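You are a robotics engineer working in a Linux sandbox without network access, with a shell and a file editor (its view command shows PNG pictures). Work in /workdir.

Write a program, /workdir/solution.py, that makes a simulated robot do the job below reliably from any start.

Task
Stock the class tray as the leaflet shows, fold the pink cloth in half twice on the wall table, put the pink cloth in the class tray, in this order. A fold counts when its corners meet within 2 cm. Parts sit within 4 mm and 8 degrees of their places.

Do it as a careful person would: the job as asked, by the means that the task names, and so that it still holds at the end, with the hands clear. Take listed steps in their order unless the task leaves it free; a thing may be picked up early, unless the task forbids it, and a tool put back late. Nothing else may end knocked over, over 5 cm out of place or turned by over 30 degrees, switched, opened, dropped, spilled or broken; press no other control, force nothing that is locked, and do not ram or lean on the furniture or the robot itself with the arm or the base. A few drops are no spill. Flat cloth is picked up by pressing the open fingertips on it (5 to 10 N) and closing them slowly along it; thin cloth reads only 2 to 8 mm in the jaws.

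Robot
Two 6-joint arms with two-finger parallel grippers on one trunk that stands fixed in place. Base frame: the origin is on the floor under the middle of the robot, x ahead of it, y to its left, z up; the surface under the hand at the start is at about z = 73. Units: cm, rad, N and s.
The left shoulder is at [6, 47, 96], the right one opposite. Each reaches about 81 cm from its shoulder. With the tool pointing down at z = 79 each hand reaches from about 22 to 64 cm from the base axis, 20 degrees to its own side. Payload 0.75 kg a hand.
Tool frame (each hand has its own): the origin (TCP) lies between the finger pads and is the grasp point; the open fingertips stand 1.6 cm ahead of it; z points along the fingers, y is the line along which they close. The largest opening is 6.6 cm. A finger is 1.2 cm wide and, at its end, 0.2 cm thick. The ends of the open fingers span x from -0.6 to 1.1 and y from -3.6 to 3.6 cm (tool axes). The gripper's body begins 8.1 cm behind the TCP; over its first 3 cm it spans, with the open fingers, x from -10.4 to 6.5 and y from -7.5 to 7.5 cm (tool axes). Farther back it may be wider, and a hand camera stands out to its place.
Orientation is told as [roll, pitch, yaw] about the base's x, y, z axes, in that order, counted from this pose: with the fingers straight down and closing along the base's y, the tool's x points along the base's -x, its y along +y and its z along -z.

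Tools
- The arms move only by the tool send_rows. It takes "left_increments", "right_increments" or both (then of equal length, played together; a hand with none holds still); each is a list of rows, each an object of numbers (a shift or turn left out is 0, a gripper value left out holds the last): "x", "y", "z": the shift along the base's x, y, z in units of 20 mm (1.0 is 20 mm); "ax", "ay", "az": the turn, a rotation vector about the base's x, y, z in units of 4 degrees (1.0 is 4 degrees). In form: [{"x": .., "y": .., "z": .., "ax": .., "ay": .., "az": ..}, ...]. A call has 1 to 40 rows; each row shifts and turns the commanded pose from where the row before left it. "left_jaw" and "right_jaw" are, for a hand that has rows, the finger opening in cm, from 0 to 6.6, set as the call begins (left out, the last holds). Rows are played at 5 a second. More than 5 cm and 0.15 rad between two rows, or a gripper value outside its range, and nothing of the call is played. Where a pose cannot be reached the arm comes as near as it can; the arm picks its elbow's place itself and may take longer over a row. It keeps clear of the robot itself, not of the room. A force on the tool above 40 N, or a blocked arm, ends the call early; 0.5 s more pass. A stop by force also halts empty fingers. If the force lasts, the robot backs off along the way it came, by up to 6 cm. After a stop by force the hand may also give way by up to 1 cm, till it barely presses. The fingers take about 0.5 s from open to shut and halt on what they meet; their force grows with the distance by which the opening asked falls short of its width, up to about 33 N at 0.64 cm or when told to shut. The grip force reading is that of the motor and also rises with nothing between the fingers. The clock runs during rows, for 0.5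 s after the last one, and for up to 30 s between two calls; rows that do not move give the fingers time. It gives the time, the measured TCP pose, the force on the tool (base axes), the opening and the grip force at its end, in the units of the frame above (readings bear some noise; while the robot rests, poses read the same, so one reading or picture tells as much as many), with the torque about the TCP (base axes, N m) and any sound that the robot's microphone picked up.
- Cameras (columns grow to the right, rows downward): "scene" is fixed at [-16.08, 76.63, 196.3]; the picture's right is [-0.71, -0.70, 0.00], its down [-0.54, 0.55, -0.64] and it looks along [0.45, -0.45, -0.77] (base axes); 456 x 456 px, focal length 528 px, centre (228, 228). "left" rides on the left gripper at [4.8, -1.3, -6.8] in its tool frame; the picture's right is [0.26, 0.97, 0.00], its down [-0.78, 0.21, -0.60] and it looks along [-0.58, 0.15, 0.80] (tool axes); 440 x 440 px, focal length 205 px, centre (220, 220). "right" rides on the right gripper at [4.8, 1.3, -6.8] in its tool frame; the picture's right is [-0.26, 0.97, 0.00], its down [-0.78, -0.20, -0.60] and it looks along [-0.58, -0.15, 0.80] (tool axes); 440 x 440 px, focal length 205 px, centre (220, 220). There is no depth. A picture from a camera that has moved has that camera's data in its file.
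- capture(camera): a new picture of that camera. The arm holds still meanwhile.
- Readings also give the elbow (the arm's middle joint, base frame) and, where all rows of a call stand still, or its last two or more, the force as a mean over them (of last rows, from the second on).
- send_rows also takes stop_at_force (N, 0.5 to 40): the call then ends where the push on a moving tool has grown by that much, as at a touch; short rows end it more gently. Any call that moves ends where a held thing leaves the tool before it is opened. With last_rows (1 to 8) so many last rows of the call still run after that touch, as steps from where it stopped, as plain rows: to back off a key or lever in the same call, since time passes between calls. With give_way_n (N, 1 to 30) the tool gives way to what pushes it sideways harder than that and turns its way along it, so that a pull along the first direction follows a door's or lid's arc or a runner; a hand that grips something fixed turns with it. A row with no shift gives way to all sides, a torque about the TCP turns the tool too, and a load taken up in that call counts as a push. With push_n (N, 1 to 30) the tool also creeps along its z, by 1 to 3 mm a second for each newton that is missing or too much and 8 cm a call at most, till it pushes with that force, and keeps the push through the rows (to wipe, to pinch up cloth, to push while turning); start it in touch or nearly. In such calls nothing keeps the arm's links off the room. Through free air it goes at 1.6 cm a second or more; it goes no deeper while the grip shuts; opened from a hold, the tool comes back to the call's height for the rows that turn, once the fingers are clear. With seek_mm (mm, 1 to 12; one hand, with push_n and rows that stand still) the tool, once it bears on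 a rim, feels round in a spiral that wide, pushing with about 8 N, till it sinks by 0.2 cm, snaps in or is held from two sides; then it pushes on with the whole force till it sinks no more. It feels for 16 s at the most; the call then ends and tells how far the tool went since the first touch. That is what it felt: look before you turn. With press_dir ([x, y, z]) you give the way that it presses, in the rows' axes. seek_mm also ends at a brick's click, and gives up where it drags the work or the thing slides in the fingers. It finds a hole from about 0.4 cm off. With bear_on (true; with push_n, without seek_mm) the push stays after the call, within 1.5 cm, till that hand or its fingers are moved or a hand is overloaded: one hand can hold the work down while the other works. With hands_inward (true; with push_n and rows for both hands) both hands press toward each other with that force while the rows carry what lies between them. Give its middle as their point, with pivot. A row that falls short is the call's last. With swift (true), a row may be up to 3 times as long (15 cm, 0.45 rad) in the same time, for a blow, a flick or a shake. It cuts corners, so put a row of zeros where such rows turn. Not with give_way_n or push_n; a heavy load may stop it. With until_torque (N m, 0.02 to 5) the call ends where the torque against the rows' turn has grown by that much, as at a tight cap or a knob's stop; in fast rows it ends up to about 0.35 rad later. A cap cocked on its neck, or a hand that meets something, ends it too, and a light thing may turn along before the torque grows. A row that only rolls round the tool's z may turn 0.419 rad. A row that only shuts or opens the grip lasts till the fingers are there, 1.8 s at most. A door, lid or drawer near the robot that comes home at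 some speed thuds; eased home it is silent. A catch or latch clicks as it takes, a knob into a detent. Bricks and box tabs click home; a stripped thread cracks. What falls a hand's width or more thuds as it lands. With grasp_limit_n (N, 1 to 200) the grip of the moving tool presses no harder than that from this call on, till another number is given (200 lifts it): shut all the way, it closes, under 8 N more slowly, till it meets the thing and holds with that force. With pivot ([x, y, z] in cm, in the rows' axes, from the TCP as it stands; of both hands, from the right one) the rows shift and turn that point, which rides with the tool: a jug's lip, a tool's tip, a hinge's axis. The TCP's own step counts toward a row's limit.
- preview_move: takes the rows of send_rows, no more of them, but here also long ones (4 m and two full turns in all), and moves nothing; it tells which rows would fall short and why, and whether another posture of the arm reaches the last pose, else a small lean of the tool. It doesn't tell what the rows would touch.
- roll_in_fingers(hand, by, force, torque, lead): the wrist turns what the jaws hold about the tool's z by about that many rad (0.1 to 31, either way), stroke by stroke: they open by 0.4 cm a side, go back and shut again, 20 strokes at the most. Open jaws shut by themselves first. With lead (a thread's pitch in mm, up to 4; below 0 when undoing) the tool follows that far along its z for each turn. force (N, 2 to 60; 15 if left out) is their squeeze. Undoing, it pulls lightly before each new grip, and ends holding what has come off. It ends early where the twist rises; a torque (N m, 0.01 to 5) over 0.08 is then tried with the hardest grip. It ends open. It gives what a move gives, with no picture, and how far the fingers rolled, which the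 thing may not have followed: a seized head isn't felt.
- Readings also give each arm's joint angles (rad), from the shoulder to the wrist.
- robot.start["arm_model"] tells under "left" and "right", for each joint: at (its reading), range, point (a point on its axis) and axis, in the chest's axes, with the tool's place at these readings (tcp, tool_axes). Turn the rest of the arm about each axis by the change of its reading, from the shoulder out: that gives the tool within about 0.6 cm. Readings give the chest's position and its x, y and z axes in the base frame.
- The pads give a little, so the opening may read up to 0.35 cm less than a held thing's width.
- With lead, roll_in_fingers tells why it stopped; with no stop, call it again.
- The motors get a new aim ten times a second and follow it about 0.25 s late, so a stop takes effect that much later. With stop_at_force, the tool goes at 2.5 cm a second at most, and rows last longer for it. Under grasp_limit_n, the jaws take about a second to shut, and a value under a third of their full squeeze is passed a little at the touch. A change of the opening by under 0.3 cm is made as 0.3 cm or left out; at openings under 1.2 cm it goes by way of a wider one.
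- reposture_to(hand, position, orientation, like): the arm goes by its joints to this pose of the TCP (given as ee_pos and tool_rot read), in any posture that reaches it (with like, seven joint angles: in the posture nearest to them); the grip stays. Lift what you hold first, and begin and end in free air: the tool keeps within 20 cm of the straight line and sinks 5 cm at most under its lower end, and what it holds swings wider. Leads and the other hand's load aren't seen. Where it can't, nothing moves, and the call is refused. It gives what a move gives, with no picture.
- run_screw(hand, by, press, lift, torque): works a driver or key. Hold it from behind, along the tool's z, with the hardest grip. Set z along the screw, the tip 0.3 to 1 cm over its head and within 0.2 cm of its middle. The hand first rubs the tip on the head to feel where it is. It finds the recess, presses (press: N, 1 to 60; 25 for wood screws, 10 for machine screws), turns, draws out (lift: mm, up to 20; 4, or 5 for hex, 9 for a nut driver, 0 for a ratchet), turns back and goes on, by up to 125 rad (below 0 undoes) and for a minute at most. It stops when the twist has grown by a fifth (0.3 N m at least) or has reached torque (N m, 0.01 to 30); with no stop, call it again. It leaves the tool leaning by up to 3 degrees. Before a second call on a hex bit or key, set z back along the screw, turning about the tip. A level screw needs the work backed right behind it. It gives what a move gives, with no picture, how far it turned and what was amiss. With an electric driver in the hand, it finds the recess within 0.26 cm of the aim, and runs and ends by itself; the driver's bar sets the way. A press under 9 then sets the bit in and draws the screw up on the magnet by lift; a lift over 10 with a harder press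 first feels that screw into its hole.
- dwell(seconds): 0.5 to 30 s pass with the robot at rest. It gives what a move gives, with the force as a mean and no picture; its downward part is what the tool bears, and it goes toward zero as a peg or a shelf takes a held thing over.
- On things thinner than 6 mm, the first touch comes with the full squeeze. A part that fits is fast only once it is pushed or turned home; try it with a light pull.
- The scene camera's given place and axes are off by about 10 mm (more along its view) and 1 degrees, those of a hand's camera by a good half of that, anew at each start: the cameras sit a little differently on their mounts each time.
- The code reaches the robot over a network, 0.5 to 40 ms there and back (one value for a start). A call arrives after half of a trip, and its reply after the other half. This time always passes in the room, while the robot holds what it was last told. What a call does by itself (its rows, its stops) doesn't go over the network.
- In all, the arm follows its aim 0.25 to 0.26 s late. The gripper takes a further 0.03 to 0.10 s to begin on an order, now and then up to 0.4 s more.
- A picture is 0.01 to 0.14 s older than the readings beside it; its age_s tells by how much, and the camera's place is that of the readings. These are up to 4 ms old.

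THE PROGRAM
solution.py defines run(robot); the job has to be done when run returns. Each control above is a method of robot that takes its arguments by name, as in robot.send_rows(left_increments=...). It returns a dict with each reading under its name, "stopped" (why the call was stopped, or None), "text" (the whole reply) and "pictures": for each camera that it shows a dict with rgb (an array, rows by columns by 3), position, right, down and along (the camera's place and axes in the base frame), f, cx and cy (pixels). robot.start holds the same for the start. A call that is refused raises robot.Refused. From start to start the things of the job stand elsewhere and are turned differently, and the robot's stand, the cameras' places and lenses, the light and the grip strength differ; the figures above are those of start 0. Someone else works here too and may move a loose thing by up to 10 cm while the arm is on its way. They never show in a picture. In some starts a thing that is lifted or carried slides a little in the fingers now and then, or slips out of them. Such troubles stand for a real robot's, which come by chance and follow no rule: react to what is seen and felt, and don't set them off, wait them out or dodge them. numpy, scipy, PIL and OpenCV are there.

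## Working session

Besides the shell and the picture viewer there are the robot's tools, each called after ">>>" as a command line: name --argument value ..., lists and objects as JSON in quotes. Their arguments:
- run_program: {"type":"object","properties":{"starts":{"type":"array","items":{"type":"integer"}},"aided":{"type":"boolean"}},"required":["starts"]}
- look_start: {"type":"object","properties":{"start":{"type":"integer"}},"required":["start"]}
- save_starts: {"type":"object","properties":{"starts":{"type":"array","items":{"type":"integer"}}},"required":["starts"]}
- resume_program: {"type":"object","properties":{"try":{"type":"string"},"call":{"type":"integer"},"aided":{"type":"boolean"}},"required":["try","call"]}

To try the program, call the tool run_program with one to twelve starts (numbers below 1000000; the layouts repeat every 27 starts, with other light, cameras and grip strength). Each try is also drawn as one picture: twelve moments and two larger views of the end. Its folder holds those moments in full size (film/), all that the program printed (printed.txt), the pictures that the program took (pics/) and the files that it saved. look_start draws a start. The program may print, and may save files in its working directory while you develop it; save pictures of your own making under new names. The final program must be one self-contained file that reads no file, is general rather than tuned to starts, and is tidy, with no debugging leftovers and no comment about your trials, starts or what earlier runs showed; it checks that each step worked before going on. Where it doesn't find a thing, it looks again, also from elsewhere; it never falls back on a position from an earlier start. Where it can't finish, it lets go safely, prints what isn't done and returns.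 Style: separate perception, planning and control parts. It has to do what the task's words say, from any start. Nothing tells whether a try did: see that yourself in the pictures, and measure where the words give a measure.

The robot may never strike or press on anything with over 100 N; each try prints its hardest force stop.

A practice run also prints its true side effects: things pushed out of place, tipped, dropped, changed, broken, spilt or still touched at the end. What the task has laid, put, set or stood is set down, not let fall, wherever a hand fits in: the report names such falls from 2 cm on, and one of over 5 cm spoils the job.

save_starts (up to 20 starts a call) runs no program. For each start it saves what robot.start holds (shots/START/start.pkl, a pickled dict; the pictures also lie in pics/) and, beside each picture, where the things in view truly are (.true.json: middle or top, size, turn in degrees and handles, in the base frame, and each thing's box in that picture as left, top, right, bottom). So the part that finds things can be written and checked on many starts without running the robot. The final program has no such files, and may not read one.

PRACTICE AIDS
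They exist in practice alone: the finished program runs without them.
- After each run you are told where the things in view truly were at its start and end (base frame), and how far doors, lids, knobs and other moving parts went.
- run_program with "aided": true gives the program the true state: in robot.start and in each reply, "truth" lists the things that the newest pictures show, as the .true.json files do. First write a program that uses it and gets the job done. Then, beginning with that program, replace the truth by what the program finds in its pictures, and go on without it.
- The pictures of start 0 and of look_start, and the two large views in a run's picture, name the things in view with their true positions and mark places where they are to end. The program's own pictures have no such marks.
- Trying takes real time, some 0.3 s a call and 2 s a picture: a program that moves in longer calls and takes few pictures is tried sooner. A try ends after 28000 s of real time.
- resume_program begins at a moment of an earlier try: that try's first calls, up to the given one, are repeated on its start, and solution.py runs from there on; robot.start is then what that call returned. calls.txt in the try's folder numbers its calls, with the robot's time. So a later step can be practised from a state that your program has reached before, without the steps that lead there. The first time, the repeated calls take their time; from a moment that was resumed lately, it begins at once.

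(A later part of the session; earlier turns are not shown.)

```bash
cd /workdir && cat src/m_arm.py src/p_job.py
```

```text
# ======================================================================================
# Control
# ======================================================================================

TOOL_DOWN = np.diag([-1.0, 1.0, -1.0])
ROW_SHIFT, ROW_TURN = 2.0, radians(4.0)
WAIST, SHOULDER, ELBOW, WRIST = 0, 1, 2, 4


class Lag:
    """How far each soft joint trails its command, learnt while the arm works."""

    FRICTION = np.radians([0.15, 0.6, 0.3, 0.25, 0.3, 0.3])
    PER_TORQUE = np.radians([0.0, 0.06, 0.04, 0.0, 0.0, 0.0])
    SAG = np.radians([0.0, -0.13, -0.12, 0.0, 0.0, 0.0])

    def __init__(self, kinematics):
        self.kinematics = kinematics
        prior = np.stack([np.zeros(6), self.SAG, self.FRICTION, self.PER_TORQUE], 1)
        self.normal = np.tile(np.diag([0.1, 10.0, 0.5, 30.0]), (6, 1, 1))
        self.moment = np.einsum("jab,jb->ja", self.normal, prior)
        self.weights = prior
        self.recent = np.zeros((2, 6))

    def features(self, q, way):
        load = np.r_[0, self.kinematics.weight_torques(q), 0, 0, 0]
        return np.stack([np.ones(6), load, way, way * abs(load)], 1)

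    def expected(self, q, way):
        return (self.features(q, way) * self.weights).sum(1) + (self.recent * [1 - way, 1 + way]).sum(0) / 2

    def learn(self, q, way, lag, moved):
        x = self.features(q, way) * moved[:, None]
        self.normal += x[:, :, None] * x[:, None, :]
        self.moment += x * lag[:, None]
        self.weights = np.linalg.solve(self.normal, self.moment[..., None])[..., 0]
        self.recent *= ~moved
        self.correct(way * moved, lag - self.expected(q, way))

    def correct(self, way, miss):
        """Allow for what the joints have just fallen short by, until they next turn far."""
        self.recent += 0.55 * np.clip(miss, -0.01, 0.01) * [way < 0, way > 0]


class Arm:
    """Moves one hand to true poses, allowing for joint friction and joint offsets."""

    def __init__(self, robot, side):
        self.robot, self.side = robot, side
        self.kinematics = Kinematics(side)
        self.camera = HandCamera(self.kinematics)
        self.lag = Lag(self.kinematics)
        self.offsets = np.zeros(6)
        self.way, self.turned_at = np.zeros(6), np.zeros(6)
        self.take(robot.start)
        self.aim = self.q.copy()
        self.aim_known = False
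        self.load = self.other = None

    def take(self, reply):
        turn = Rotation.from_euler("xyz", reply[self.side + "_tool_rot"]).as_matrix()
        self.read = Pose(reply[self.side + "_ee_pos"], turn @ TOOL_DOWN)
        self.q = self.kinematics.inverse(self.read, np.delete(reply[self.side + "_joint angles"], 2))
        self.width = reply[self.side + "_width"]
        self.force = np.array(reply[self.side + "_contact_force"])
        self.reply = reply

    @property
    def pose(self):
        return self.kinematics.forward(self.q + self.offsets)

    def angles(self, pose, near=None):
        """The joint readings at which the tool truly has this pose."""
        return self.kinematics.inverse(pose, (self.q if near is None else near) + self.offsets) - self.offsets

    def jump(self, pose):
        """Go to a pose through free air by the joints; the command is exactly known afterwards."""
        q = self.kinematics.inverse(pose) - self.offsets
        self.way = np.sign(q - self.q)
        aim = q + self.lag.expected(q, self.way)
        goal = self.kinematics.forward(aim)
        orientation = Rotation.from_matrix(goal.R @ TOOL_DOWN).as_euler("xyz")
        self.take(self.robot.reposture_to(hand=self.side, position=goal.p.tolist(), orientation=orientation.tolist(),
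                                          like=np.insert(aim, 2, 0.0).tolist()))
        self.aim, self.aim_known = aim, True

    def renew_aim(self):
        """In free air, set a command that was only reckoned."""
        if not self.aim_known and self.q[WRIST] > 0.2:
            with suppress(self.robot.Refused):
                self.jump(self.pose)

    def trace(self, poses, step):
        """Joint angles along straight lines through the poses, easing out at the end."""
        here, q, angles = self.pose, self.q, []
        for pose in poses:
            shift, turn = here.gap(pose)
            count = max(1, ceil(shift / step), ceil(turn / (0.035 * step)))
            for share in np.arange(1, count + 1) / count:
                q = self.angles(here.toward(pose, share), q)
                angles.append(q)
            here = pose
        before = angles[-2] if len(angles) > 1 else self.q
        if abs(q - before).max() > 0.02:
            angles.insert(-1, 0.25 * before + 0.75 * q)
        return angles

    def aims(self, angles, least=radians(0.1)):
        """Commands that lead each joint by its friction in the way that it turns."""
        aims, last, self.turned_at = [], self.q, self.q
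        for q in angles:
            turning = abs(q - last) > least
            way = np.where(turning, np.sign(q - last), self.way)
            self.turned_at = np.where(way != self.way, last, self.turned_at)
            self.way, last = way, np.where(turning, q, last)
            aims.append(q + self.lag.expected(q, self.way))
        return aims

    def rows(self, aims):
        rows, here = [], self.kinematics.forward(self.aim)
        for aim in aims:
            pose = self.kinematics.forward(aim)
            shift, turn = here.gap(pose)
            count = max(1, ceil(shift / 4.8), ceil(turn / 0.145))
            values = np.r_[(pose.p - here.p) / ROW_SHIFT, rot_vector(pose.R @ here.R.T) / ROW_TURN] / count
            rows += [dict(zip(("x", "y", "z", "ax", "ay", "az"), values.tolist()))] * count
            here = pose
        self.aim = aims[-1]
        return rows

    def guess_aim(self, friction=1.0):
        """Reckon the command from the readings after a call has changed it by itself."""
        self.aim = self.q + friction * self.lag.expected(self.q, self.way)
        self.aim_known = False

    def review(self):
        """Learn from the joints that have just slid: their lag if the command is known, else the command."""
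        slid = (self.q - self.turned_at) * self.way
        if abs(self.aim - self.q - self.lag.expected(self.q, self.way)).max() > radians(3.0):
            say('  LOST AIM', self.side, np.degrees(self.aim - self.q), self.q)  #D
            self.guess_aim()
        elif self.aim_known:
            self.lag.learn(self.q, self.way, self.aim - self.q, slid > radians(1.0))
        else:
            self.aim = np.where(slid > radians(0.6), self.q + self.lag.expected(self.q, self.way), self.aim)

    def move(self, *poses, step=3.0, **options):
        return follow({self: self.trace(poses, step)}, **options)

    def turns_to(self, point, target, joints):
        return self.kinematics.nudge(self.q + self.offsets, point, target, joints)

    def turn(self, *turns, free=True):
        """Turn some joints a little from where they are; the others rest in the middle of their friction."""
        angles, self.way = [self.q + turn for turn in turns], np.zeros(6)
        if play({self: self.rows(self.aims(angles, radians(0.025)))}) and free:
            self.lag.correct(self.way, angles[-1] - self.q)

    def nudge(self, point, target):
        """Correct the place of a point of the tool without the shoulder, which sticks the most."""
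        self.turn(self.turns_to(point, target, [WAIST, ELBOW, WRIST]))

    def jaws(self, width, rows=2, **options):
        """Work the fingers while no joint leans on its friction, so that the hand keeps still."""
        self.way = np.zeros(6)
        play({self: self.rows([self.q + self.lag.expected(self.q, self.way)] * rows)}, width, **options)

    def picture(self):
        return self.robot.capture(camera=self.side)["pictures"][self.side]

    def look(self):
        return self.camera.view(self.picture(), self.q, self.offsets, self.width)


def play(rows, jaw=None, **options):
    """Send each arm its rows; false if the robot stopped, which sets both arms' commands to where they are."""
    first_arm, count = next(iter(rows)), max(map(len, rows.values()))
    for first in range(0, count, 40):
        call = {arm.side + "_increments": (own + [{}] * (count - len(own)))[first:first + 40] for arm, own in rows.items()}
        call.update({arm.side + "_jaw": float(jaw) for arm in rows if jaw is not None})
        reply = first_arm.robot.send_rows(**call, **options)
        for arm in (first_arm, first_arm.other):
            arm.take(reply)
            if reply["stopped"]:
                arm.guess_aim(0.0)
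        if reply["stopped"]:
            return False
    return True


def follow(angles, **options):
    """Lead each arm through its list of joint angles."""
    done = play({arm: arm.rows(arm.aims(own)) for arm, own in angles.items()}, **options)
    for arm in angles if done else ():
        arm.review()
    return done


def move_together(arms, paths, **options):
    """Move both hands along paths with equally many close poses."""
    angles = {arm: [arm.q] for arm in arms}
    for arm, path in zip(arms, paths):
        for pose in path:
            angles[arm].append(arm.angles(pose, angles[arm][-1]))
    return follow({arm: own[1:] for arm, own in angles.items()}, **options)


def glide(arms, goals, step=1.5, **options):
    """Move both hands straight to their goals."""
    gaps = np.array([arm.pose.gap(goal) for arm, goal in zip(arms, goals)])
    count = max(2, ceil((gaps / (step, 0.08)).max()))
    shares = np.arange(1, count + 1) / count
    return move_together(arms, [[arm.pose.toward(goal, share) for share in shares] for arm, goal in zip(arms, goals)], **options)


def press(rows, force, **options):
    """Play rows while the fingertips press down on the table."""
    play(rows, push_n=force, press_dir=[0, 0, -1], **options)
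    for arm in rows:
        arm.guess_aim(0.0)


def level_fingertips(arms, force):
    """Tilt the pressing hands in small steps until both fingertips of each bear alike."""
    ways = dict.fromkeys(arms, 0)
    for _ in range(8):
        rows = {}
        for arm in arms:
            closing = arm.pose.R[:, 1]
            tilt = degrees(closing[2]) + 0.1
            way = -np.sign(tilt) * (abs(tilt) > 0.13)
            step = way * radians(0.75 * abs(tilt) + (0.08 if way == ways[arm] else 0.25))
            turn = unit(np.cross(closing, UP)) * step / ROW_TURN
            rows[arm], ways[arm] = [{"ax": turn[0], "ay": turn[1]}, {}], way or ways[arm]
        say('  tilt', [round(degrees(a.pose.R[2, 1]), 2) for a in arms])  #D
        if not any(own[0]["ax"] or own[0]["ay"] for own in rows.values()):
            return
        press(rows, force)


# ======================================================================================
# The job: getting to know the room
# ======================================================================================

# Looks for the left hand: x, y, z, then turn from the radial direction, lean and roll in degrees.
CLOTH_LOOKS = [(32, 14, 100, 0, 0, 20), (36, 4, 102, 0, 10, 55), (42, -2, 100, 0, 25, 20), (45, 0, 96, 35, 25, -35),
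               (40, 8, 90, -30, 10, 70), (38, 12, 90, 0, -10, -20), (28, 20, 88, 0, 25, 0)]
PART_LOOKS = [(35, 30, 95, 15, -15, 0), (35, 48, 95, -17, -15, 0), (44, 54, 94, -25, -20, 0), (44, 39, 94, -3, -20, 0),
              (44, 24, 94, 16, -20, 0), (54, 24, 94, 10, -5, 0), (54, 39, 94, -5, -5, 0), (54, 54, 94, -23, -5, 0),
              (60, 50, 92, -18, 10, 0), (60, 34, 92, -2, 10, 0)]
TRAY_LOOKS = [(36, 32, 100, 0, 0, 15), (48, 32, 98, 0, -10, 25)]
PARKING = (36, 42, 98, 0, 0, 0)


def look_pose(arm, x, y, z, turn, lean, roll):
    """A pose given for the left hand; the right one takes its mirror image."""
    side = -arm.kinematics.sign
    place = np.array([x, side * y, z])
    azimuth = bearing(place - arm.kinematics.shoulder) + side * radians(turn)
    return Pose(place, tool_axes(azimuth, radians(lean), side * radians(roll)))


class Station:
    """The two arms and what they know of the room."""

    def __init__(self, robot):
        self.robot = robot
        self.left, self.right = self.arms = Arm(robot, "left"), Arm(robot, "right")
        self.left.other, self.right.other = self.right, self.left
        self.room = None

    def travel(self, arm, goal, load=None, jaw=None):
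        """Go through free air to above the goal, once the other hand is out of the way."""
        other = arm.other
        if norm(other.pose.p - goal.p) < 33 and other.pose.p[1] * other.kinematics.sign > -25:
            self.park(other)
        self.go(arm, goal, load, jaw)

    def go(self, arm, goal, load=None, jaw=None):
        if jaw is not None and raised(arm.pose).p[2] > arm.pose.p[2] + 0.5:
            arm.move(raised(arm.pose))
        if arm.q[WRIST] < 0.08:
            self.unfold_wrist(arm)
        route = plan_route(arm.kinematics, self.room, arm.pose, goal, load) if self.room else [goal]
        if not arm.move(*route, step=3.5 if load else 4.5, jaw=jaw):
            raise Trouble(f"the {arm.side} hand was stopped on its way")
        if norm(arm.pose.p - route[-1].p) > 2.0:
            say('  SHORT', arm.side, arm.pose.p - route[-1].p, arm.q)  #D
            arm.move(route[-1])
        arm.renew_aim()

    @staticmethod
    def unfold_wrist(arm):
        """Bend the wrist back to its usual side, high above the table."""
        q = arm.kinematics.inverse(arm.pose.shifted(8 * UP))
        arm.move(arm.pose.shifted(8 * UP))
        say('  UNFOLD', arm.side, arm.q)  #D
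        arm.jump(arm.kinematics.forward(np.r_[q[:3], 0.0, 0.6, 0.0]))

    def park(self, arm):
        self.travel(arm, look_pose(arm, *PARKING))

    def release(self, arm, opening):
        arm.jaws(opening, 3)
        arm.load = None
        arm.move(raised(arm.pose), step=2.0)

    def let_go(self):
        """Empty both hands and lift them clear; a part that is still held is first lowered onto what is below it."""
        for arm in self.arms:
            if arm.load and arm.width > 1.0:
                drop = distances(self.room.floors(), arm.load.moved(arm.pose).hull()).min()
                arm.move(arm.pose.shifted(-max(drop - 0.3, 0) * UP), step=1.0, stop_at_force=20)
            if arm.width < 6.0 or raised(arm.pose).p[2] > arm.pose.p[2] + 0.5:
                self.release(arm, min(arm.width + 2.0, 6.6))

    def looks(self, arm, places, load=None):
        views = []
        for place in places:
            self.travel(arm, look_pose(arm, *place), load, None if load else 6.6)
            view = arm.look()
            views.append(view.without([load.moved(view.tool)]) if load else view)
        return views

    def calibrate(self, arm):
        """Find the hand camera's mount and the arm's joint offsets; gives the views and the cloth's corners."""
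        shots = []
        for place in CLOTH_LOOKS:
            self.travel(arm, look_pose(arm, *place), jaw=6.6)
            shots.append((arm.picture(), arm.read, arm.q))
        self.park(arm)
        camera = arm.camera
        camera.find_mount([shot[0] for shot in shots], [shot[1] for shot in shots], arm.width)
        camera.gains = table_gains([camera.view(picture, q, arm.offsets, arm.width) for picture, _, q in shots])
        views = [camera.view(picture, q, arm.offsets, arm.width) for picture, _, q in shots]
        arm.offsets, corners, _ = find_offsets(camera, views)
        return views, corners

    def get_to_know_room(self):
        for arm in self.arms:
            arm.jump(look_pose(arm, *PARKING))
        views, corners = map(list, zip(*[self.calibrate(arm) for arm in self.arms]))
        corners[1] = min((np.roll(corners[1], k, 0) for k in range(4)), key=lambda c: norm(c - corners[0]))
        turns = waist_offsets([arm.kinematics.shoulder for arm in self.arms], corners)
        for arm, turn, own in zip(self.arms, turns, views):
            arm.offsets[0] = turn * arm.kinematics.sign
            for view in own:
                arm.camera.place(view, arm.offsets)
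        cloth_views = views[0] + views[1]
        part_views = self.looks(self.left, PART_LOOKS) + views[0]
        low, high = find_table(part_views)
        self.room = room = Room(low, high, find_board(part_views, low, high), find_leaflet(cloth_views + part_views[:7], low, high))
        self.look_for_tray()
        self.note_cloth(cloth_views)
        self.search(leaflet_parts(), part_views, low + [0, 55, 0], high)

    def note_cloth(self, views):
        """Note where the open cloth lies; false if its four edges are not seen."""
        corners = find_cloth(views)
        say('  cloth', corners[:, :2].ravel(), tcloth())  #D
        if np.isnan(corners).any():
            return False
        self.room.cloth, self.room.spots = corners, flat_spots(views, corners)
        return True

    def look_for_cloth(self):
        views = []
        for places in (CLOTH_LOOKS[:2], CLOTH_LOOKS[2:5]):
            for arm in self.arms[::-1]:
                views += self.looks(arm, places)
            if self.note_cloth(views):
                return
        raise Trouble("the cloth is not lying open on the table")

    def search(self, parts, views, low, high):
        low, high = np.maximum(low, self.room.low) - 1, np.minimum(high, self.room.high) + 1
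        floors = (TABLE_Z, TABLE_Z + BOARD_TOP)
        maps = {kind: likely_places(views, kind, low, high, floors) for kind in {part.kind for part in parts}}
        for part in parts:
            found = find_part(part, maps[part.kind], views)
            if found:
                self.room.parts[part.colour] = found

    def look_for(self, part, near):
        """Search round the place where a part was last, then all over the table."""
        room = self.room
        points = [room.low + [x, y, 0] for y in (85, 60, 40, 15) for x in (12, 34)]
        if near is not None:
            points = [near] + sorted(points, key=lambda point: norm(point - near))
        for point in points:
            arm, views = min(self.arms, key=lambda arm: norm(arm.kinematics.shoulder - point)), []
            for pose in looks_round(arm.kinematics, room, point):
                self.travel(arm, pose, jaw=6.6)
                views.append(arm.look())
                dbg(arm, 'search', None)  #D
            if views:
                self.search([part], views, point - 17, point + 17)
            say('  searched', part, point, room.parts.get(part.colour) and room.parts[part.colour].centre)  #D
            if part.colour in room.parts:
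                return
        raise Trouble(f"the {part} is nowhere to be seen")

    def look_for_tray(self, load=None):
        views = self.looks(self.right, TRAY_LOOKS, load)
        tray = find_tray(views, self.room.stocked, self.room.low, self.room.high)
        if tray is None:
            raise Trouble("the tray is nowhere to be seen")
        self.room.tray = tray
```

```bash
cd /workdir && cat src/c_cloth.py src/e_room.py; cat dg.sh md.py sub.py
```

```text
# ======================================================================================
# Perception: the cloth, and the arms' joint offsets from its edges
# ======================================================================================

CLOTH_Z = TABLE_Z + 0.12


def cloth_mask(view, least=1500):
    red, blue = chroma(view.rgb)
    pink = (red > 0.28) & (red < 1.15) & (blue > 0.02) & (blue < red * 0.85) & (view.rgb[..., 0] > 55)
    mask = cv2.morphologyEx(pink.astype(np.uint8), cv2.MORPH_OPEN, np.ones((3, 3)))
    _, labels, stats, _ = cv2.connectedComponentsWithStats(mask)
    return (mask & (stats[:, cv2.CC_STAT_AREA] >= least)[labels]).astype(np.uint8)


def cloth_outline(view):
    """Pixels on the cloth's outline, with the outward normals."""
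    pixels, normals = [np.zeros((0, 2))], [np.zeros((0, 2))]
    for contour in cv2.findContours(cloth_mask(view), cv2.RETR_EXTERNAL, cv2.CHAIN_APPROX_NONE)[0]:
        line = contour[:, 0].astype(float)
        along = unit(np.roll(line, -5, 0) - np.roll(line, 5, 0))
        pixels.append(line[::4])
        normals.append((along[:, ::-1] * [-1, 1])[::4])
    pixels, normals = np.vstack(pixels), np.vstack(normals)
    seen = view.sees(pixels) & view.sees(pixels + 4 * normals)
    pixels, normals = pixels[seen], normals[seen]
    if not len(pixels):
        return pixels, normals
    profiles = view.profiles(pixels, normals, 3)
    offsets, strength = peaks(rises(profiles[..., 1] - profiles[..., 0]))
    clean = (strength > 5) & (profiles[:, -1].mean(1) > 0.4 * profiles[:, 0].mean(1))
    return (pixels + normals * offsets[:, None])[clean], normals[clean]


def table_gains(views):
    """Colour gains that make the table top round the cloth neutral."""
    colours = []
    for view in views:
        pixels, normals = cloth_outline(view)
        colours.append(view.sample(pixels + 5 * normals))
    colours = np.vstack(colours)
    return 1 / np.median(colours / colours.mean(1, keepdims=True), 0)


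def find_offsets(camera, views):
    """The joint offsets that make the open cloth's four edges agree in all views, and its corners."""
    outlines = [cloth_outline(view) for view in views]
    points = [view.on_level(pixels, CLOTH_Z) for view, (pixels, _) in zip(views, outlines)]
    tangents = [unit(view.on_level(pixels + normals[:, ::-1] * [-1, 1], CLOTH_Z) - p)
                for view, (pixels, normals), p in zip(views, outlines, points)]
    facing = np.concatenate([np.arctan2(t[:, 0], -t[:, 1]) for t in tangents])
    if len(facing) < 200:
        raise Trouble("the cloth is not in sight")
    yaw = np.angle(np.exp(4j * facing).sum()) / 4
    sides = np.round((facing - yaw) / (pi / 2)).astype(int) % 4
    usable = np.cos(4 * (facing - yaw)) > 0.3
    if min(np.bincount(sides[usable], minlength=4)) < 10:
        raise Trouble("an edge of the cloth is not in sight")
    points = np.vstack(points)
    middle = np.median(points, 0)
    ranges = np.concatenate([norm(v.on_level(o[0], CLOTH_Z) - v.camera.p, axis=1) for v, o in zip(views, outlines)])
    angles = yaw + np.arange(4) * pi / 2
    spans = [np.median((points[usable & (sides == k)] - middle) @ heading(angles[k])) for k in range(4)]

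    def misses(x):
        for view in views:
            camera.place(view, x[:6])
        flat = np.vstack([view.on_level(pixels, CLOTH_Z) for view, (pixels, _) in zip(views, outlines)]) - middle
        across = flat[:, 0] * np.cos(x[6:10])[sides] + flat[:, 1] * np.sin(x[6:10])[sides] - x[10:][sides]
        return (across * views[0].f / ranges)[usable]

    x = np.r_[np.zeros(6), angles, spans]
    stiffness = np.r_[200, 60, 60, 60, 60, 20, np.full(4, 1.0), np.full(4, 0.01)]
    start = x.copy()
    for scale in (12, 6, 3, 1.5, 0.8, 0.8):
        now = misses(x)
        slopes = np.stack([(misses(x + 1e-4 * e) - now) / 1e-4 for e in np.eye(14)], 1)
        x += robust_step(slopes, -now, np.ones(len(now)), scale, stiffness, start - x)
    spread = np.median(abs(misses(x)))
    lines = np.c_[np.cos(x[6:10]), np.sin(x[6:10])]
    corners = [np.r_[np.linalg.solve(lines[[k - 1, k]], x[10:][[k - 1, k]]), 0] + middle for k in range(4)]
    return x[:6], np.array(corners), spread


def waist_offsets(shoulders, corners):
    """The turn of each arm about its waist that makes both see the cloth in the same place."""
    swing = [np.cross(UP, c - shoulder)[:, :2].ravel() for shoulder, c in zip(shoulders, corners)]
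    apart = (corners[1] - corners[0])[:, :2].ravel()
    return np.linalg.lstsq(np.c_[swing[0], -swing[1]], apart, rcond=None)[0]


def edge_points(views):
    """Points on the cloth's outline on the table, with their outward directions."""
    points, facing = [], []
    for view in views:
        pixels, normals = cloth_outline(view)
        flat = view.on_level(pixels, CLOTH_Z)
        along = unit(view.on_level(pixels + normals[:, ::-1] * [-1, 1], CLOTH_Z) - flat)
        points.append(flat)
        facing.append(np.cross(UP, along))
    return np.vstack(points), np.vstack(facing)


def find_cloth(views, middle=UP, radius=np.inf, yaw=0.0):
    """The corners of a cloth turned by about yaw, anticlockwise from the near right one; not a number where an edge is not seen."""
    points, facing = edge_points(views)
    within = norm(points - middle, axis=1) < radius
    points, facing = points[within], facing[within]
    lines = np.full((4, 3), np.nan)
    yaw += np.angle(np.exp(4j * (np.arctan2(facing[:, 1], facing[:, 0]) - yaw)).sum()) / 4
    for k in range(4):
        normal = heading(yaw + pi + k * pi / 2)
        along, side = np.cross(UP, normal), points[facing @ normal > 0.87]
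        if len(side) >= 6:
            middle = np.median(side, 0)
            shift, slope = robust_step(np.c_[np.ones(len(side)), (side - middle) @ along], (side - middle) @ normal,
                                       np.ones(len(side)), 0.15, [0.01, 3.0], np.zeros(2))
            normal = normal - slope * along
            lines[k] = normal[0], normal[1], -normal @ middle - shift
    meetings = np.cross(lines, np.roll(lines, -1, 0))
    return np.c_[meetings[:, :2] / meetings[:, 2:], np.full(4, CLOTH_Z)]


def find_hanging_corner(view, near):
    """The leftmost point of cloth that hangs round a point, seen from the robot's side; None if there is none."""
    rays = view.rays(np.argwhere(cloth_mask(view) & view.free)[:, ::-1])
    points = view.camera.p + rays * (near[0] - view.camera.p[0]) / np.maximum(rays[:, :1], 0.02)
    points = points[(abs(points - near) < (1, 7, 7.5)).all(1) & (points[:, 2] > near[2] - 2.5)]
    return points[np.argsort(points[:, 1])[-4:]].mean(0) if len(points) > 100 else None


def cloth_size(corners):
    """Its depth and its width."""
    sides = norm(np.roll(corners, -1, 0) - corners, axis=1)
    return (sides[:2] + sides[2:]) / 2


# ======================================================================================
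# Perception: table, board, leaflet and tray
# ======================================================================================

TABLE_DEPTH, TABLE_WIDTH = 47.5, 100.0
BOARD_TOP, LEAFLET_WIDTH = 0.6, 42.0


def find_table(views):
    """The near right and far left corners of the table top, from its front, back and left edges."""
    top = TopView(views, (18, 8), (90, 76), TABLE_Z)
    steps = [abs(np.gradient(top.tones, axis=axis)).sum(2) * (cv2.erode(top.count.astype(np.uint8), None) > 0)
             for axis in (0, 1)]
    depth = round(TABLE_DEPTH / top.CELL)
    lines = np.sqrt(np.percentile(steps[0][:, :170], 35, axis=1))
    front = np.argmax(lines[:-depth] + lines[depth:])
    left = 130 + np.argmax(np.percentile(steps[1][front:front + depth, 130:], 15, axis=0))
    corner = top.points[front, left]
    return corner - [0, TABLE_WIDTH, 0], corner + [TABLE_DEPTH, 0, 0]


def find_rectangle(top, mask, size, yaws):
    """The pose of a rectangle that covers most of the mask, and the share of it that does."""
    best = (0.0, None)
    half = int(hypot(*size) / 2 / top.CELL) + 1
    cells = np.stack(np.meshgrid(*[np.arange(-half, half + 1) * top.CELL] * 2, indexing="ij"), -1)
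    for yaw in yaws:
        kernel = (abs(cells @ rot_z(yaw)[:2, :2]) < np.array(size) / 2).all(2).astype(np.float32)
        cover = cv2.filter2D(mask.astype(np.float32), -1, kernel / kernel.sum(), borderType=cv2.BORDER_CONSTANT)
        if cover.max() > best[0]:
            middle = top.points[cover > cover.max() - 0.002].mean(0)
            best = (cover.max(), Pose([middle[0], middle[1], TABLE_Z], rot_z(yaw)))
    return best[::-1]


class Board:
    """The wooden board with four rings at one end."""

    SIZE = (31.0, 19.0)
    RINGS = np.array([(11.6, v, 0.0) for v in (-6.9, -2.3, 2.3, 6.9)])

    def __init__(self, pose):
        self.pose = pose

    def solids(self):
        length, width = np.array(self.SIZE) / 2
        return ([Box(self.pose, (-length, -width, -2), (length, width, BOARD_TOP))]
                + [Cylinder(ring, UP, 1.6, 0, 2.2) for ring in self.pose(self.RINGS)])


def find_board(views, low, high):
    top = TopView(views, low + [0, TABLE_WIDTH / 2, 0], high, TABLE_Z + BOARD_TOP)
    wood = (top.tones[..., 1] > 0.1) & (top.tones[..., 1] < 0.5) & (top.tones[..., 2] < -0.2)
    pose, cover = find_rectangle(top, wood, Board.SIZE, np.radians(np.arange(-20, 21, 1.5)))
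    if cover < 0.5:
        return None
    ends = [pose, pose.turned(pi * UP)]
    holes = [np.concatenate([view.sample(view.project(end(Board.RINGS + 2.0 * UP))).mean(1) for view in views]) for end in ends]
    return Board(ends[np.argmin(np.median(holes, 1))])


def find_leaflet(views, low, high):
    """A box round the leaning leaflet, from the line where its warm white sheet meets the table."""
    top = TopView(views, (high[0] - 22, low[1]), high, TABLE_Z)
    bright, red, blue = np.moveaxis(top.tones, -1, 0)
    paper = np.where((abs(red - 0.05) < 0.1) & (abs(blue) < 0.1) & (top.count > 0), bright + 3 * red, -9)
    foot = np.clip((np.roll(paper, -3, 0) - bright - 3 * np.clip(red, 0, 0.02)) / 0.2, 0, 1)
    foot[-20:] = 0
    pose, cover = find_rectangle(top, foot, (0.5, LEAFLET_WIDTH), np.radians(np.arange(-10, 10.1, 0.5)))
    if cover < 0.3:
        return None
    half = LEAFLET_WIDTH / 2 + 1.0
    return Box(Pose(pose.p, pose.R @ rot_y(radians(15))), (-0.4, -half, 0), (12, half, 32))


class Tray:
    """The class tray; its axes are: toward the rack, left, up."""

    LENGTH, WIDTH, FLOOR, RIM = 17.5, 11.45, 0.5, 2.05
    DIVIDER, COMPARTMENT = (5.48, 6.11, 2.22), -5.75
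    PEGS, PEG_RADIUS, PEG_TOP = np.array([(13.54, 7.8, 0.0), (13.54, -7.8, 0.0)]), 0.41, 6.47
    CUPS = ([(np.array([14.03, v, 0]), 1.33, 1.72, 1.83) for v in (2.19, -2.19)]
            + [(np.array([8.26, v, 0]), 0.82, 1.21, 2.76) for v in (6.9, 2.3, -2.3, -6.9)])
    BRIGHT, BLUE, WOOD, ANY = range(4)

    def __init__(self, pose, fit=0.0):
        self.pose, self.fit = pose, fit

    def solids(self):
        u, v, pose = self.LENGTH, self.WIDTH, self.pose
        return ([Box(pose, (-u, -v, -2), (u, v, self.FLOOR)),
                 Box(pose, (self.DIVIDER[0], -v, 0), (self.DIVIDER[1], v, self.DIVIDER[2]))]
                + [Box(pose, (-u, side - 0.25, 0), (u, side + 0.25, self.RIM)) for side in (0.25 - v, v - 0.25)]
                + [Box(pose, (end - 0.25, -v, 0), (end + 0.25, v, self.RIM)) for end in (0.25 - u, u - 0.25)]
                + [Cylinder(pose(peg), pose.R[:, 2], self.PEG_RADIUS, 0, self.PEG_TOP) for peg in self.PEGS]
                + [Cylinder(pose(cup), pose.R[:, 2], outer, 0, top, inner) for cup, inner, outer, top in self.CUPS])

    def edges(self, eye, stock):
        """Visible edge points of tray and stock in the tray's frame: tangents, and which measure rises toward which side."""
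        edges = []

        def add(points, tangents, toward, facing, measure):
            shown = (unit(eye - points) * facing).sum(1) > 0.1
            edges.append([np.broadcast_to(c, points.shape)[shown] for c in (points, tangents, toward)]
                         + [np.full(shown.sum(), measure)])

        def wall(normal, distance, half, top, outer):
            along = np.cross(UP, normal)
            line = distance * normal + np.arange(0.4 - half, half, 0.8)[:, None] * along
            add(line + top * UP, along, -normal, normal, self.BRIGHT)
            if outer:
                add(line + top * UP, along, -normal, -normal, self.BLUE)
                add(line, along, UP, normal, self.BLUE)
            else:
                add(line + self.FLOOR * UP, along, normal, normal, self.BRIGHT)

        for normal, distance, half in zip(circle(4), (self.LENGTH, self.WIDTH) * 2, (self.WIDTH, self.LENGTH) * 2):
            wall(normal, distance, half, self.RIM, True)
            wall(-normal, 0.5 - distance, half - 0.5, self.RIM, False)
        wall(heading(pi), -self.DIVIDER[0], self.WIDTH - 0.5, self.DIVIDER[2], False)
        wall(heading(0), self.DIVIDER[1], self.WIDTH - 0.5, self.DIVIDER[2], False)
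        spokes = circle(24)
        for cup, inner, outer, top in self.CUPS:
            for radius, facing in ((outer, spokes), (inner, -spokes)):
                add(cup + radius * spokes + top * UP, np.cross(UP, spokes), -facing, facing, self.BRIGHT)
                if top < 2:
                    add(cup + radius * spokes + self.FLOOR * UP, np.cross(UP, spokes), facing, facing, self.BRIGHT)
        for peg in self.PEGS:
            toward = unit((eye - peg) * [1, 1, 0])
            for side in (np.cross(UP, toward), np.cross(toward, UP)):
                add(peg + self.PEG_RADIUS * side + np.linspace(1, 6.0, 16)[:, None] * UP, UP, -side, toward, self.WOOD)
        solids = Tray(Pose([0, 0, 0])).solids()
        for part in stock:
            part = replace(part, centre=part.place + part.kind.half * UP, axis=UP)
            points, tangents, outward, swelling = part_outline(part, eye)
            firm = ~swelling.any(1)
            add(points[firm], tangents[firm], outward[firm], unit(eye - points[firm]), self.ANY)
            solids += part.solids()
        points, tangents, toward, measures = (np.concatenate(column) for column in zip(*edges))
        sight = points[:, None] + unit(eye - points)[:, None] * (0.25 * 1.12 ** np.arange(36))[:, None]
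        clear = np.min([solid.distance(sight) for solid in solids], (0, 2)) > -0.02
        return points[clear], tangents[clear], toward[clear], measures[clear]


def fit_tray(tray, stock, view, reaches):
    """The tray moved onto its edges in one view; it may tilt, which takes up the camera's own error."""
    bright = view.rgb.mean(2)
    level = cv2.GaussianBlur(bright, (0, 0), 3)
    blue = (view.rgb[..., 2] - view.rgb[..., 0]) / (level + 20)
    image = np.dstack([bright / (level + 10), blue, -blue])
    pose, total = tray.pose, np.zeros(6)
    for k, reach in enumerate(reaches):
        if k % 3 == 0:
            local, tangents, toward, measures = tray.edges(pose.local(view.camera.p), stock)
        points = pose(local)
        pixels, normals = view.normals(points, tangents @ pose.R.T, toward @ pose.R.T)
        seen = view.sees(pixels) & (view.camera.local(points)[:, 2] > 2)
        if seen.sum() < 35:
            return Tray(tray.pose)
        points, pixels, normals, measure = points[seen], pixels[seen], normals[seen], measures[seen]
        colours = view.profiles(pixels, normals, reach)
        steepness = norm(rises(colours), axis=2) / (colours.mean((1, 2))[:, None] + 30)
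        scores = np.dstack([rises(view.profiles(pixels, normals, reach, image)), steepness])
        misses, strength = peaks(scores[np.arange(len(measure)), :, measure], reach)
        weights = np.clip((strength - 0.02) / 0.08, 0, 1) * np.where((reach > 7) & (measure % 3 == 0), 0.1, 1)
        slopes = view.slopes(points, normals)
        slopes = np.c_[slopes, np.cross(points - tray.pose.p, slopes)]
        step = robust_step(slopes, misses, weights, max(0.4, reach / 4), [0.3, 0.3, 3, 60, 60, 5], -total)
        total += step
        pose = Pose(tray.pose.p + total[:3], rot(total[3:]) @ tray.pose.R)
    return Tray(pose, np.mean((abs(misses - slopes @ step) < 0.7) & (weights > 0.3)))


def find_tray(views, stock, low, high):
    top = TopView(views, low, high - [0, 30, 0], TABLE_Z + 1.3)
    blue = (top.tones[..., 1] < -0.3) & (top.tones[..., 2] > 0.05)
    pose, cover = find_rectangle(top, blue, (2 * Tray.LENGTH, 2 * Tray.WIDTH), np.radians(np.arange(-90, 90, 3)))
    if cover < 0.5:
        return None
    view = max(views, key=lambda v: v.sees(v.project(pose(14 * circle(24)))).sum())
    tray = max((fit_tray(Tray(end), stock, view, (14, 10, 8, 6, 4, 3, 2, 2)) for end in (pose, pose.turned(pi * UP))),
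               key=lambda t: t.fit)
    return tray if tray.fit > 0.3 else None


def flat_spots(views, corners):
    """Points well inside the open cloth, each with a measure of how creased the cloth is round it."""
    top = TopView(views, corners.min(0), corners.max(0), CLOTH_Z)
    bright = top.tones[..., 0]
    creases = abs(cv2.GaussianBlur(bright, (0, 0), 2) - cv2.GaussianBlur(bright, (0, 0), 8))
    creases = cv2.blur(creases, (25, 25))[::5, ::5].ravel()
    points = top.points[::5, ::5].reshape(-1, 3)
    inside = inset(points, corners) > 3.5
    return points[inside], creases[inside]


for d in runs/$1_start*/; do echo "== $d"; grep -E "${2:-^P|strip \[.*T|free end|grip|yaw|STOP|Error|LOST|Trouble:|TROUB|SHORT|packet|stowed|spine}" $d/out.txt | cut -c1-${3:-175}; done
import sys,glob,cv2,numpy as np
from mont import mont
# md.py run cols size n1 n2 ...  (crop: c0 c1 c2 c3 through env)
import os
run,cols,size=sys.argv[1],int(sys.argv[2]),int(sys.argv[3]);ims=[];L=[]
crop=list(map(int,os.environ.get('CROP','0 880 0 880').split()))
for n in sys.argv[4:]:
    r=run
    if ':' in n: r,n=n.split(':')
    im=cv2.imread(f'runs/{r}/d{int(n):04d}.jpg')[crop[0]:crop[1],crop[2]:crop[3]];ims.append(cv2.resize(im,None,fx=size/im.shape[1],fy=size/im.shape[1],interpolation=cv2.INTER_AREA));L.append(n)
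mont(ims,cols,'v/m.png',1,L)
def sub(p,a,b,n=1):
    s=open(p).read();assert s.count(a)>=1,(p,a[:60]);open(p,'w').write(s.replace(a,b) if n==0 else s.replace(a,b,n))
def cut(p,a,b,new):
    s=open(p).read();i=s.index(a);j=s.index(b,i+1) if b else len(s);open(p,'w').write(s[:i]+new+s[j:])
```

```bash
cd /workdir && sed -n 1,30p exp/common.py | cut -c1-200; echo ...; cat exp/p20.py | head -12 | cut -c1-200; sh dg.sh 065 "^P (pinch|low|under|raised|shut|led|closed|done)|strip \[|grip|  low|  under|spine|packet" 200 | head -70
```

```text
import pickle,os,time
np.set_printoptions(precision=2,suppress=True,linewidth=170)
LOG=[];OUT=open('out.txt','w')
def say(*a): print(*a,file=OUT,flush=True)
class Rec:
    def __init__(s,robot): s.r=robot; s.start=robot.start; s.Refused=robot.Refused; s.last=robot.start; s.truth=robot.start.get('truth'); s.tag=''; s.n=0
    def __getattr__(s,name):
        def call(**k):
            r=getattr(s.r,name)(**k); s.n+=1
            if name=='capture':
                (c,p),=r['pictures'].items(); s.truth=r.get('truth')
                LOG.append(dict(p,cam=c,tag=s.tag,n=s.n,truth=s.truth,state={k:v for k,v in s.last.items() if k not in('pictures','truth','text')}))
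            else:
                s.last=r
                if r.get('stopped'): say('STOP',s.n,r['stopped'][:200])
            return r
        return call
def save(**k): pickle.dump(dict(caps=LOG,**k),open('log.pkl','wb'))
def lookpose(arm,x,y,z,daz=0,lean=0,roll=0):
    az=bearing(np.array([x,y,0])-arm.kinematics.shoulder)
    return Pose([x,y,z],tool_axes(az+radians(daz),radians(lean),radians(roll)))
def park(a): a.move(Pose([32,-45*a.kinematics.sign,98],tool_axes(0)),step=4)
def calibrate(robot):
    L,R=Arm(robot,'left'),Arm(robot,'right');cs=[]
    for a in(L,R): a.jump(Pose([32,-45*a.kinematics.sign,100],tool_axes(0)))
    robot.tag='cloth'
    for a in(L,R):
        s=a.kinematics.sign;P=[];T=[];Q=[]
        for x,y,z,daz,lean,roll in [(32,-14,100,0,0,-20),(36,-4,102,0,10,-55),(42,2,100,0,25,-20),(45,0,96,-35,25,35),(40,-8,90,30,10,-70),(38,-12,90,0,-10,20),(28,-20,88,0,25,0)]:
            a.move(lookpose(a,x,y*s,z,daz*s,lean,roll*s)); P.append(a.picture());T.append(a.read);Q.append(a.q)
...
SRC='044'
def go(robot):
    no=int(os.getcwd().split('start')[-1]);robot.no=no%27
    tt=tr_(robot,'class tray','centre');robot.rim=rim=tt['centre'][1]+11.5+8*abs(sin(radians(tt['yaw']+90)));edge=tr_(robot,'wall table','top')['top'][0]-22.85
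    if robot.start['t']>5: L,R=resumed(robot)
    else:
        L,R,c=calibrate(robot);NL,NR,FR,FL=c;yaw=bearing(FL+FR-NL-NR);ex=heading(yaw);ey=np.cross(UP,ex)
        gs=[(NL+FL)/2-ey*2.2,(NR+FR)/2+ey*2.2];hs=[yaw-pi/2,yaw-pi/2]
        halve(robot,(L,R),gs,hs,[leanfor(a,g,h) for a,g,h in zip((L,R),gs,hs)],10.85,np.array([max(edge,31.5)+4,rim+3.5+16.7,73.1]),-heading(0),-yaw,tilt=35,stretch=-.5,keep=True,rise=.7)
        say('resume',robot.n)
    swing(robot,L,R)
def swing(robot,L,R):
== runs/065_start272/
strip [33.29  4.   73.  ] 2.78 35.8 25.7 73.1 | 33.9 -7.5 73.1 | 61.6 -8.4 73.1 | 63.6 23.6 73.1 spread 43.0
strip [35.24 -2.   73.  ] 6.69 39.1 25.5 73.1 | 38.2 -8.5 73.1 | 65.9 -8.4 73.1 | 66.9 23.7 73.1 spread 43.2
P pinch 3.20 [ 2.4 -0.9  2.2 -1.4]
  127 strip [  nan   nan 62.67  1.73 63.28 15.24   nan   nan] T 63.2 14.4 73.1 | 29.5 15.7 72.7 | 29.3 15.0 72.4 | 62.7 14.5 73.1 spread 33.9
  129 strip [28.64  2.05 62.74  2.   63.3  15.37 29.34 16.26] T 63.2 14.4 73.1 | 29.5 15.6 72.7 | 29.3 15.0 72.4 | 62.7 14.5 73.1 spread 33.9
  grip [ 0.32 -2.24 73.87] 9.13 2.48 32.83
  161 packet [32.68 -3.2  51.03 -1.55 50.45 13.   33.58 15.4 ] T 35.0 14.6 73.1 | 34.6 9.3 74.0 | 35.0 9.0 73.4 | 34.3 13.6 73.1 spread 5.6
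  163 packet [32.44 -3.47 50.97 -1.41 51.26 12.87 33.84 15.39] T 35.0 14.6 73.1 | 34.6 9.3 74.0 | 35.0 9.0 73.4 | 34.3 13.6 73.1 spread 5.6
packet size [1.55 2.59]
== runs/065_start277/
strip [28.38 -2.   73.  ] 0.96 28.1 26.6 73.1 | 28.8 -6.6 73.1 | 56.5 -5.4 73.1 | 56.0 26.7 73.1 spread 43.0
strip [31.21 -2.   73.  ] 6.61 34.4 27.6 73.1 | 34.3 -6.4 73.1 | 62.0 -5.5 73.1 | 61.1 26.6 73.1 spread 43.1
P pinch 4.40 [ 2.8 -1.1  3.2 -1.9]
  127 strip [  nan   nan 58.1   0.21 58.16 16.     nan   nan] T 57.7 16.3 73.1 | 24.3 13.6 72.2 | 24.5 13.3 71.2 | 57.2 15.5 73.1 spread 33.5
  129 strip [25.07  2.59 58.14  0.85 58.14 16.13 24.63 14.95] T 57.7 16.3 73.1 | 24.3 13.6 72.2 | 24.5 13.3 71.2 | 57.2 15.5 73.1 spread 33.5
  grip [ 1.55 -2.13 73.84] 8.46 1.25 31.46
  161 packet [33.11 -5.43 51.36 -2.76 48.71 11.42 30.17  8.66] T 34.6 7.4 73.1 | 30.5 8.5 73.2 | 30.6 8.0 73.1 | 33.6 5.0 73.1 spread 4.7
  163 packet [33.17 -5.64 51.42 -2.66 48.71 11.6  30.21  8.6 ] T 34.6 7.4 73.1 | 30.5 8.5 73.2 | 30.6 8.0 73.1 | 33.6 5.0 73.1 spread 4.7
packet size [2.11 0.56]
  low [0.29 0.18 0.76] [-10.3  -8.8  12.2]
  under [0.43 0.03 0.5 ] [-4.8 -4.3  8.4]
  spine 0.27
  183 packet [ 37.63 -30.98  56.14 -36.6   58.13 -23.34  38.93 -19.58] T 43.5 -22.0 73.6 | 39.8 -19.6 73.7 | 39.5 -20.2 73.6 | 42.0 -23.8 73.6 spread 4.7
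  185 packet [ 37.71 -31.39  55.82 -38.79  58.22 -22.73  38.93 -19.8 ] T 43.5 -22.0 73.6 | 39.8 -19.6 73.7 | 39.5 -20.2 73.6 | 42.0 -23.8 73.6 spread 4.7
== runs/065_start281/
strip [29.42 -8.   73.  ] 4.63 29.0 24.0 73.1 | 31.8 -9.1 73.1 | 59.3 -6.2 73.1 | 56.8 25.8 73.1 spread 42.9
strip [30.3 -2.  73. ] 6.40 34.5 27.0 73.1 | 33.6 -7.0 73.1 | 61.3 -6.5 73.1 | 62.2 24.8 73.1 spread 42.9
P pinch 4.40 [ 1.7 -1.8  2.4 -2.6]
  110 strip [  nan   nan 57.13  1.11 57.62 16.     nan   nan] T 57.9 15.6 73.1 | 24.0 15.8 72.4 | 23.6 13.9 71.7 | 56.9 14.8 73.1 spread 34.4
  112 strip [23.55  2.3  57.17  1.21 57.65 16.12 23.5  16.7 ] T 57.9 15.6 73.1 | 24.0 15.8 72.4 | 23.6 13.9 71.6 | 56.8 14.8 73.1 spread 34.4
  grip [ 0.86 -2.08 73.93] 10.12 1.94 31.92
  144 packet [ 28.96 -13.25  45.75  -8.44  46.55  10.86  29.53  10.99] T 29.9 11.0 73.1 | 29.7 8.5 73.2 | 38.1 -5.3 73.1 | 28.2 -9.8 74.8 spread 20.9
  146 packet [ 29.39 -13.21  46.44  -8.57  46.35  10.62  29.44  11.  ] T 29.9 11.0 73.1 | 29.7 8.5 73.2 | 38.1 -5.3 73.1 | 28.2 -9.8 74.8 spread 20.9
packet size [0.9  7.82]
== runs/065_start292/
strip [28.85 -2.   73.  ] 4.30 31.4 25.5 73.1 | 31.2 -7.7 73.1 | 58.9 -7.3 73.1 | 59.2 24.8 73.1 spread 42.9
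strip [30.05 -2.   73.  ] 6.70 34.2 26.3 73.1 | 33.6 -7.7 73.1 | 61.3 -7.1 73.1 | 61.9 24.8 73.1 spread 43.1
P pinch 3.20 [ 2.4 -1.1  2.1 -1.3]
  110 strip [  nan   nan 57.76  1.72 57.99 15.15   nan   nan] T 58.5 14.7 73.1 | 24.7 15.7 72.3 | 25.0 15.3 71.6 | 57.8 14.7 73.1 spread 33.8
  112 strip [23.75  2.68 57.75  1.24 58.07 15.23 24.37 16.21] T 58.5 14.7 73.1 | 24.7 15.7 72.3 | 25.0 15.3 71.6 | 57.8 14.7 73.1 spread 33.8
  grip [ 0.17 -2.07 73.98] 10.02 2.63 32.66
  144 packet [31.28 -4.11 46.51 -3.69 46.   11.19 28.48  9.48] T 31.2 9.6 73.1 | 29.0 8.3 73.7 | 29.9 8.5 73.5 | 31.0 8.7 73.2 spread 2.6
  146 packet [31.34 -4.17 46.56 -3.66 46.02 10.47 28.42  9.46] T 31.2 9.6 73.1 | 29.0 8.3 73.7 | 29.9 8.5 73.5 | 31.0 8.7 73.2 spread 2.6
packet size [0.01 0.09]
  low [0.34 0.28 1.05] [-6.1 -6.2 13.5]
  under [ 0.27 -0.23  0.09] [-6.3 -9.6  9.6]
  spine 0.00
  163 packet [31.5  -3.29 46.64 -2.28 45.71 12.01 28.05 10.16] T 30.8 10.4 73.1 | 28.6 9.0 73.7 | 29.5 9.2 73.5 | 30.6 9.5 73.2 spread 2.7
  165 packet [31.55 -3.34 46.73 -2.23 45.73 11.87 28.02 10.14] T 30.8 10.4 73.1 | 28.6 9.0 73.7 | 29.5 9.2 73.5 | 30.6 9.5 73.2 spread 2.7
  low [ 0.01 -0.02 -0.07] [-8.5 -7.5  7.5]
  under [ 0.31 -0.13  0.05] [ -7.1 -10.3   8.2]
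  spine 0.00
  182 packet [30.84 -2.31 46.59 -0.86 45.29 12.96 27.81 11.08] T 30.3 11.2 73.1 | 28.2 9.8 73.7 | 29.1 10.1 73.5 | 30.2 10.3 73.2 spread 2.6
  184 packet [31.5  -2.39 46.63 -0.78 45.26 13.2  27.61 10.92] T 30.3 11.2 73.1 | 28.2 9.8 73.7 | 29.1 10.1 73.5 | 30.2 10.3 73.2 spread 2.6
  low [-0.04  0.11  0.1 ] [-7.7 -5.5  8.2]
  under [ 0.12 -0.25 -0.09] [ -7.7 -11.3   7.1]
  spine 0.00
  201 packet [29.91 -1.19 46.36  0.52 44.83 14.18 27.47 12.06] T 29.9 12.2 73.1 | 27.8 10.7 73.6 | 28.6 11.0 73.3 | 29.8 11.3 73.2 spread 2.6
  203 packet [31.31 -1.52 46.41  0.75 44.79 14.47 27.19 11.81] T 29.9 12.2 73.1 | 27.8 10.7 73.6 | 28.6 11.0 73.3 | 29.8 11.3 73.2 spread 2.6
  212 packet [nan nan nan nan nan nan nan nan] T 29.9 12.2 73.1 | 27.8 10.7 73.6 | 28.6 11.0 73.3 | 29.8 11.3 73.2 spread 2.6
  214 packet [nan nan nan nan nan nan nan nan] T 29.9 12.2 73.1 | 27.8 10.7 73.6 | 28.6 11.0 73.3 | 29.8 11.3 73.2 spread 2.6
  216 packet [nan nan nan nan nan nan nan nan] T 29.9 12.2 73.1 | 27.8 10.7 73.6 | 28.6 11.0 73.3 | 29.8 11.3 73.2 spread 2.6
  218 packet [nan nan nan nan nan nan nan nan] T 29.9 12.2 73.1 | 27.8 10.7 73.6 | 28.6 11.0 73.3 | 29.8 11.3 73.2 spread 2.6
    corners = self.find_packet(tray.pose([tray.COMPARTMENT, 0, 0]))
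  File "solution.py", line 2252, in find_packet
== runs/065_start293/
strip [34.93 -2.   73.  ] 4.86 37.4 28.2 73.1 | 36.9 -5.0 73.1 | 64.6 -4.8 73.1 | 65.2 27.3 73.1 spread 42.9
strip [35.89 -2.   73.  ] 6.78 39.1 28.7 73.1 | 39.0 -5.3 73.1 | 66.2 -4.4 73.1 | 66.9 27.4 73.1 spread 43.0
P pinch 4.40 [ 1.8 -1.5  2.7 -2.2]
```

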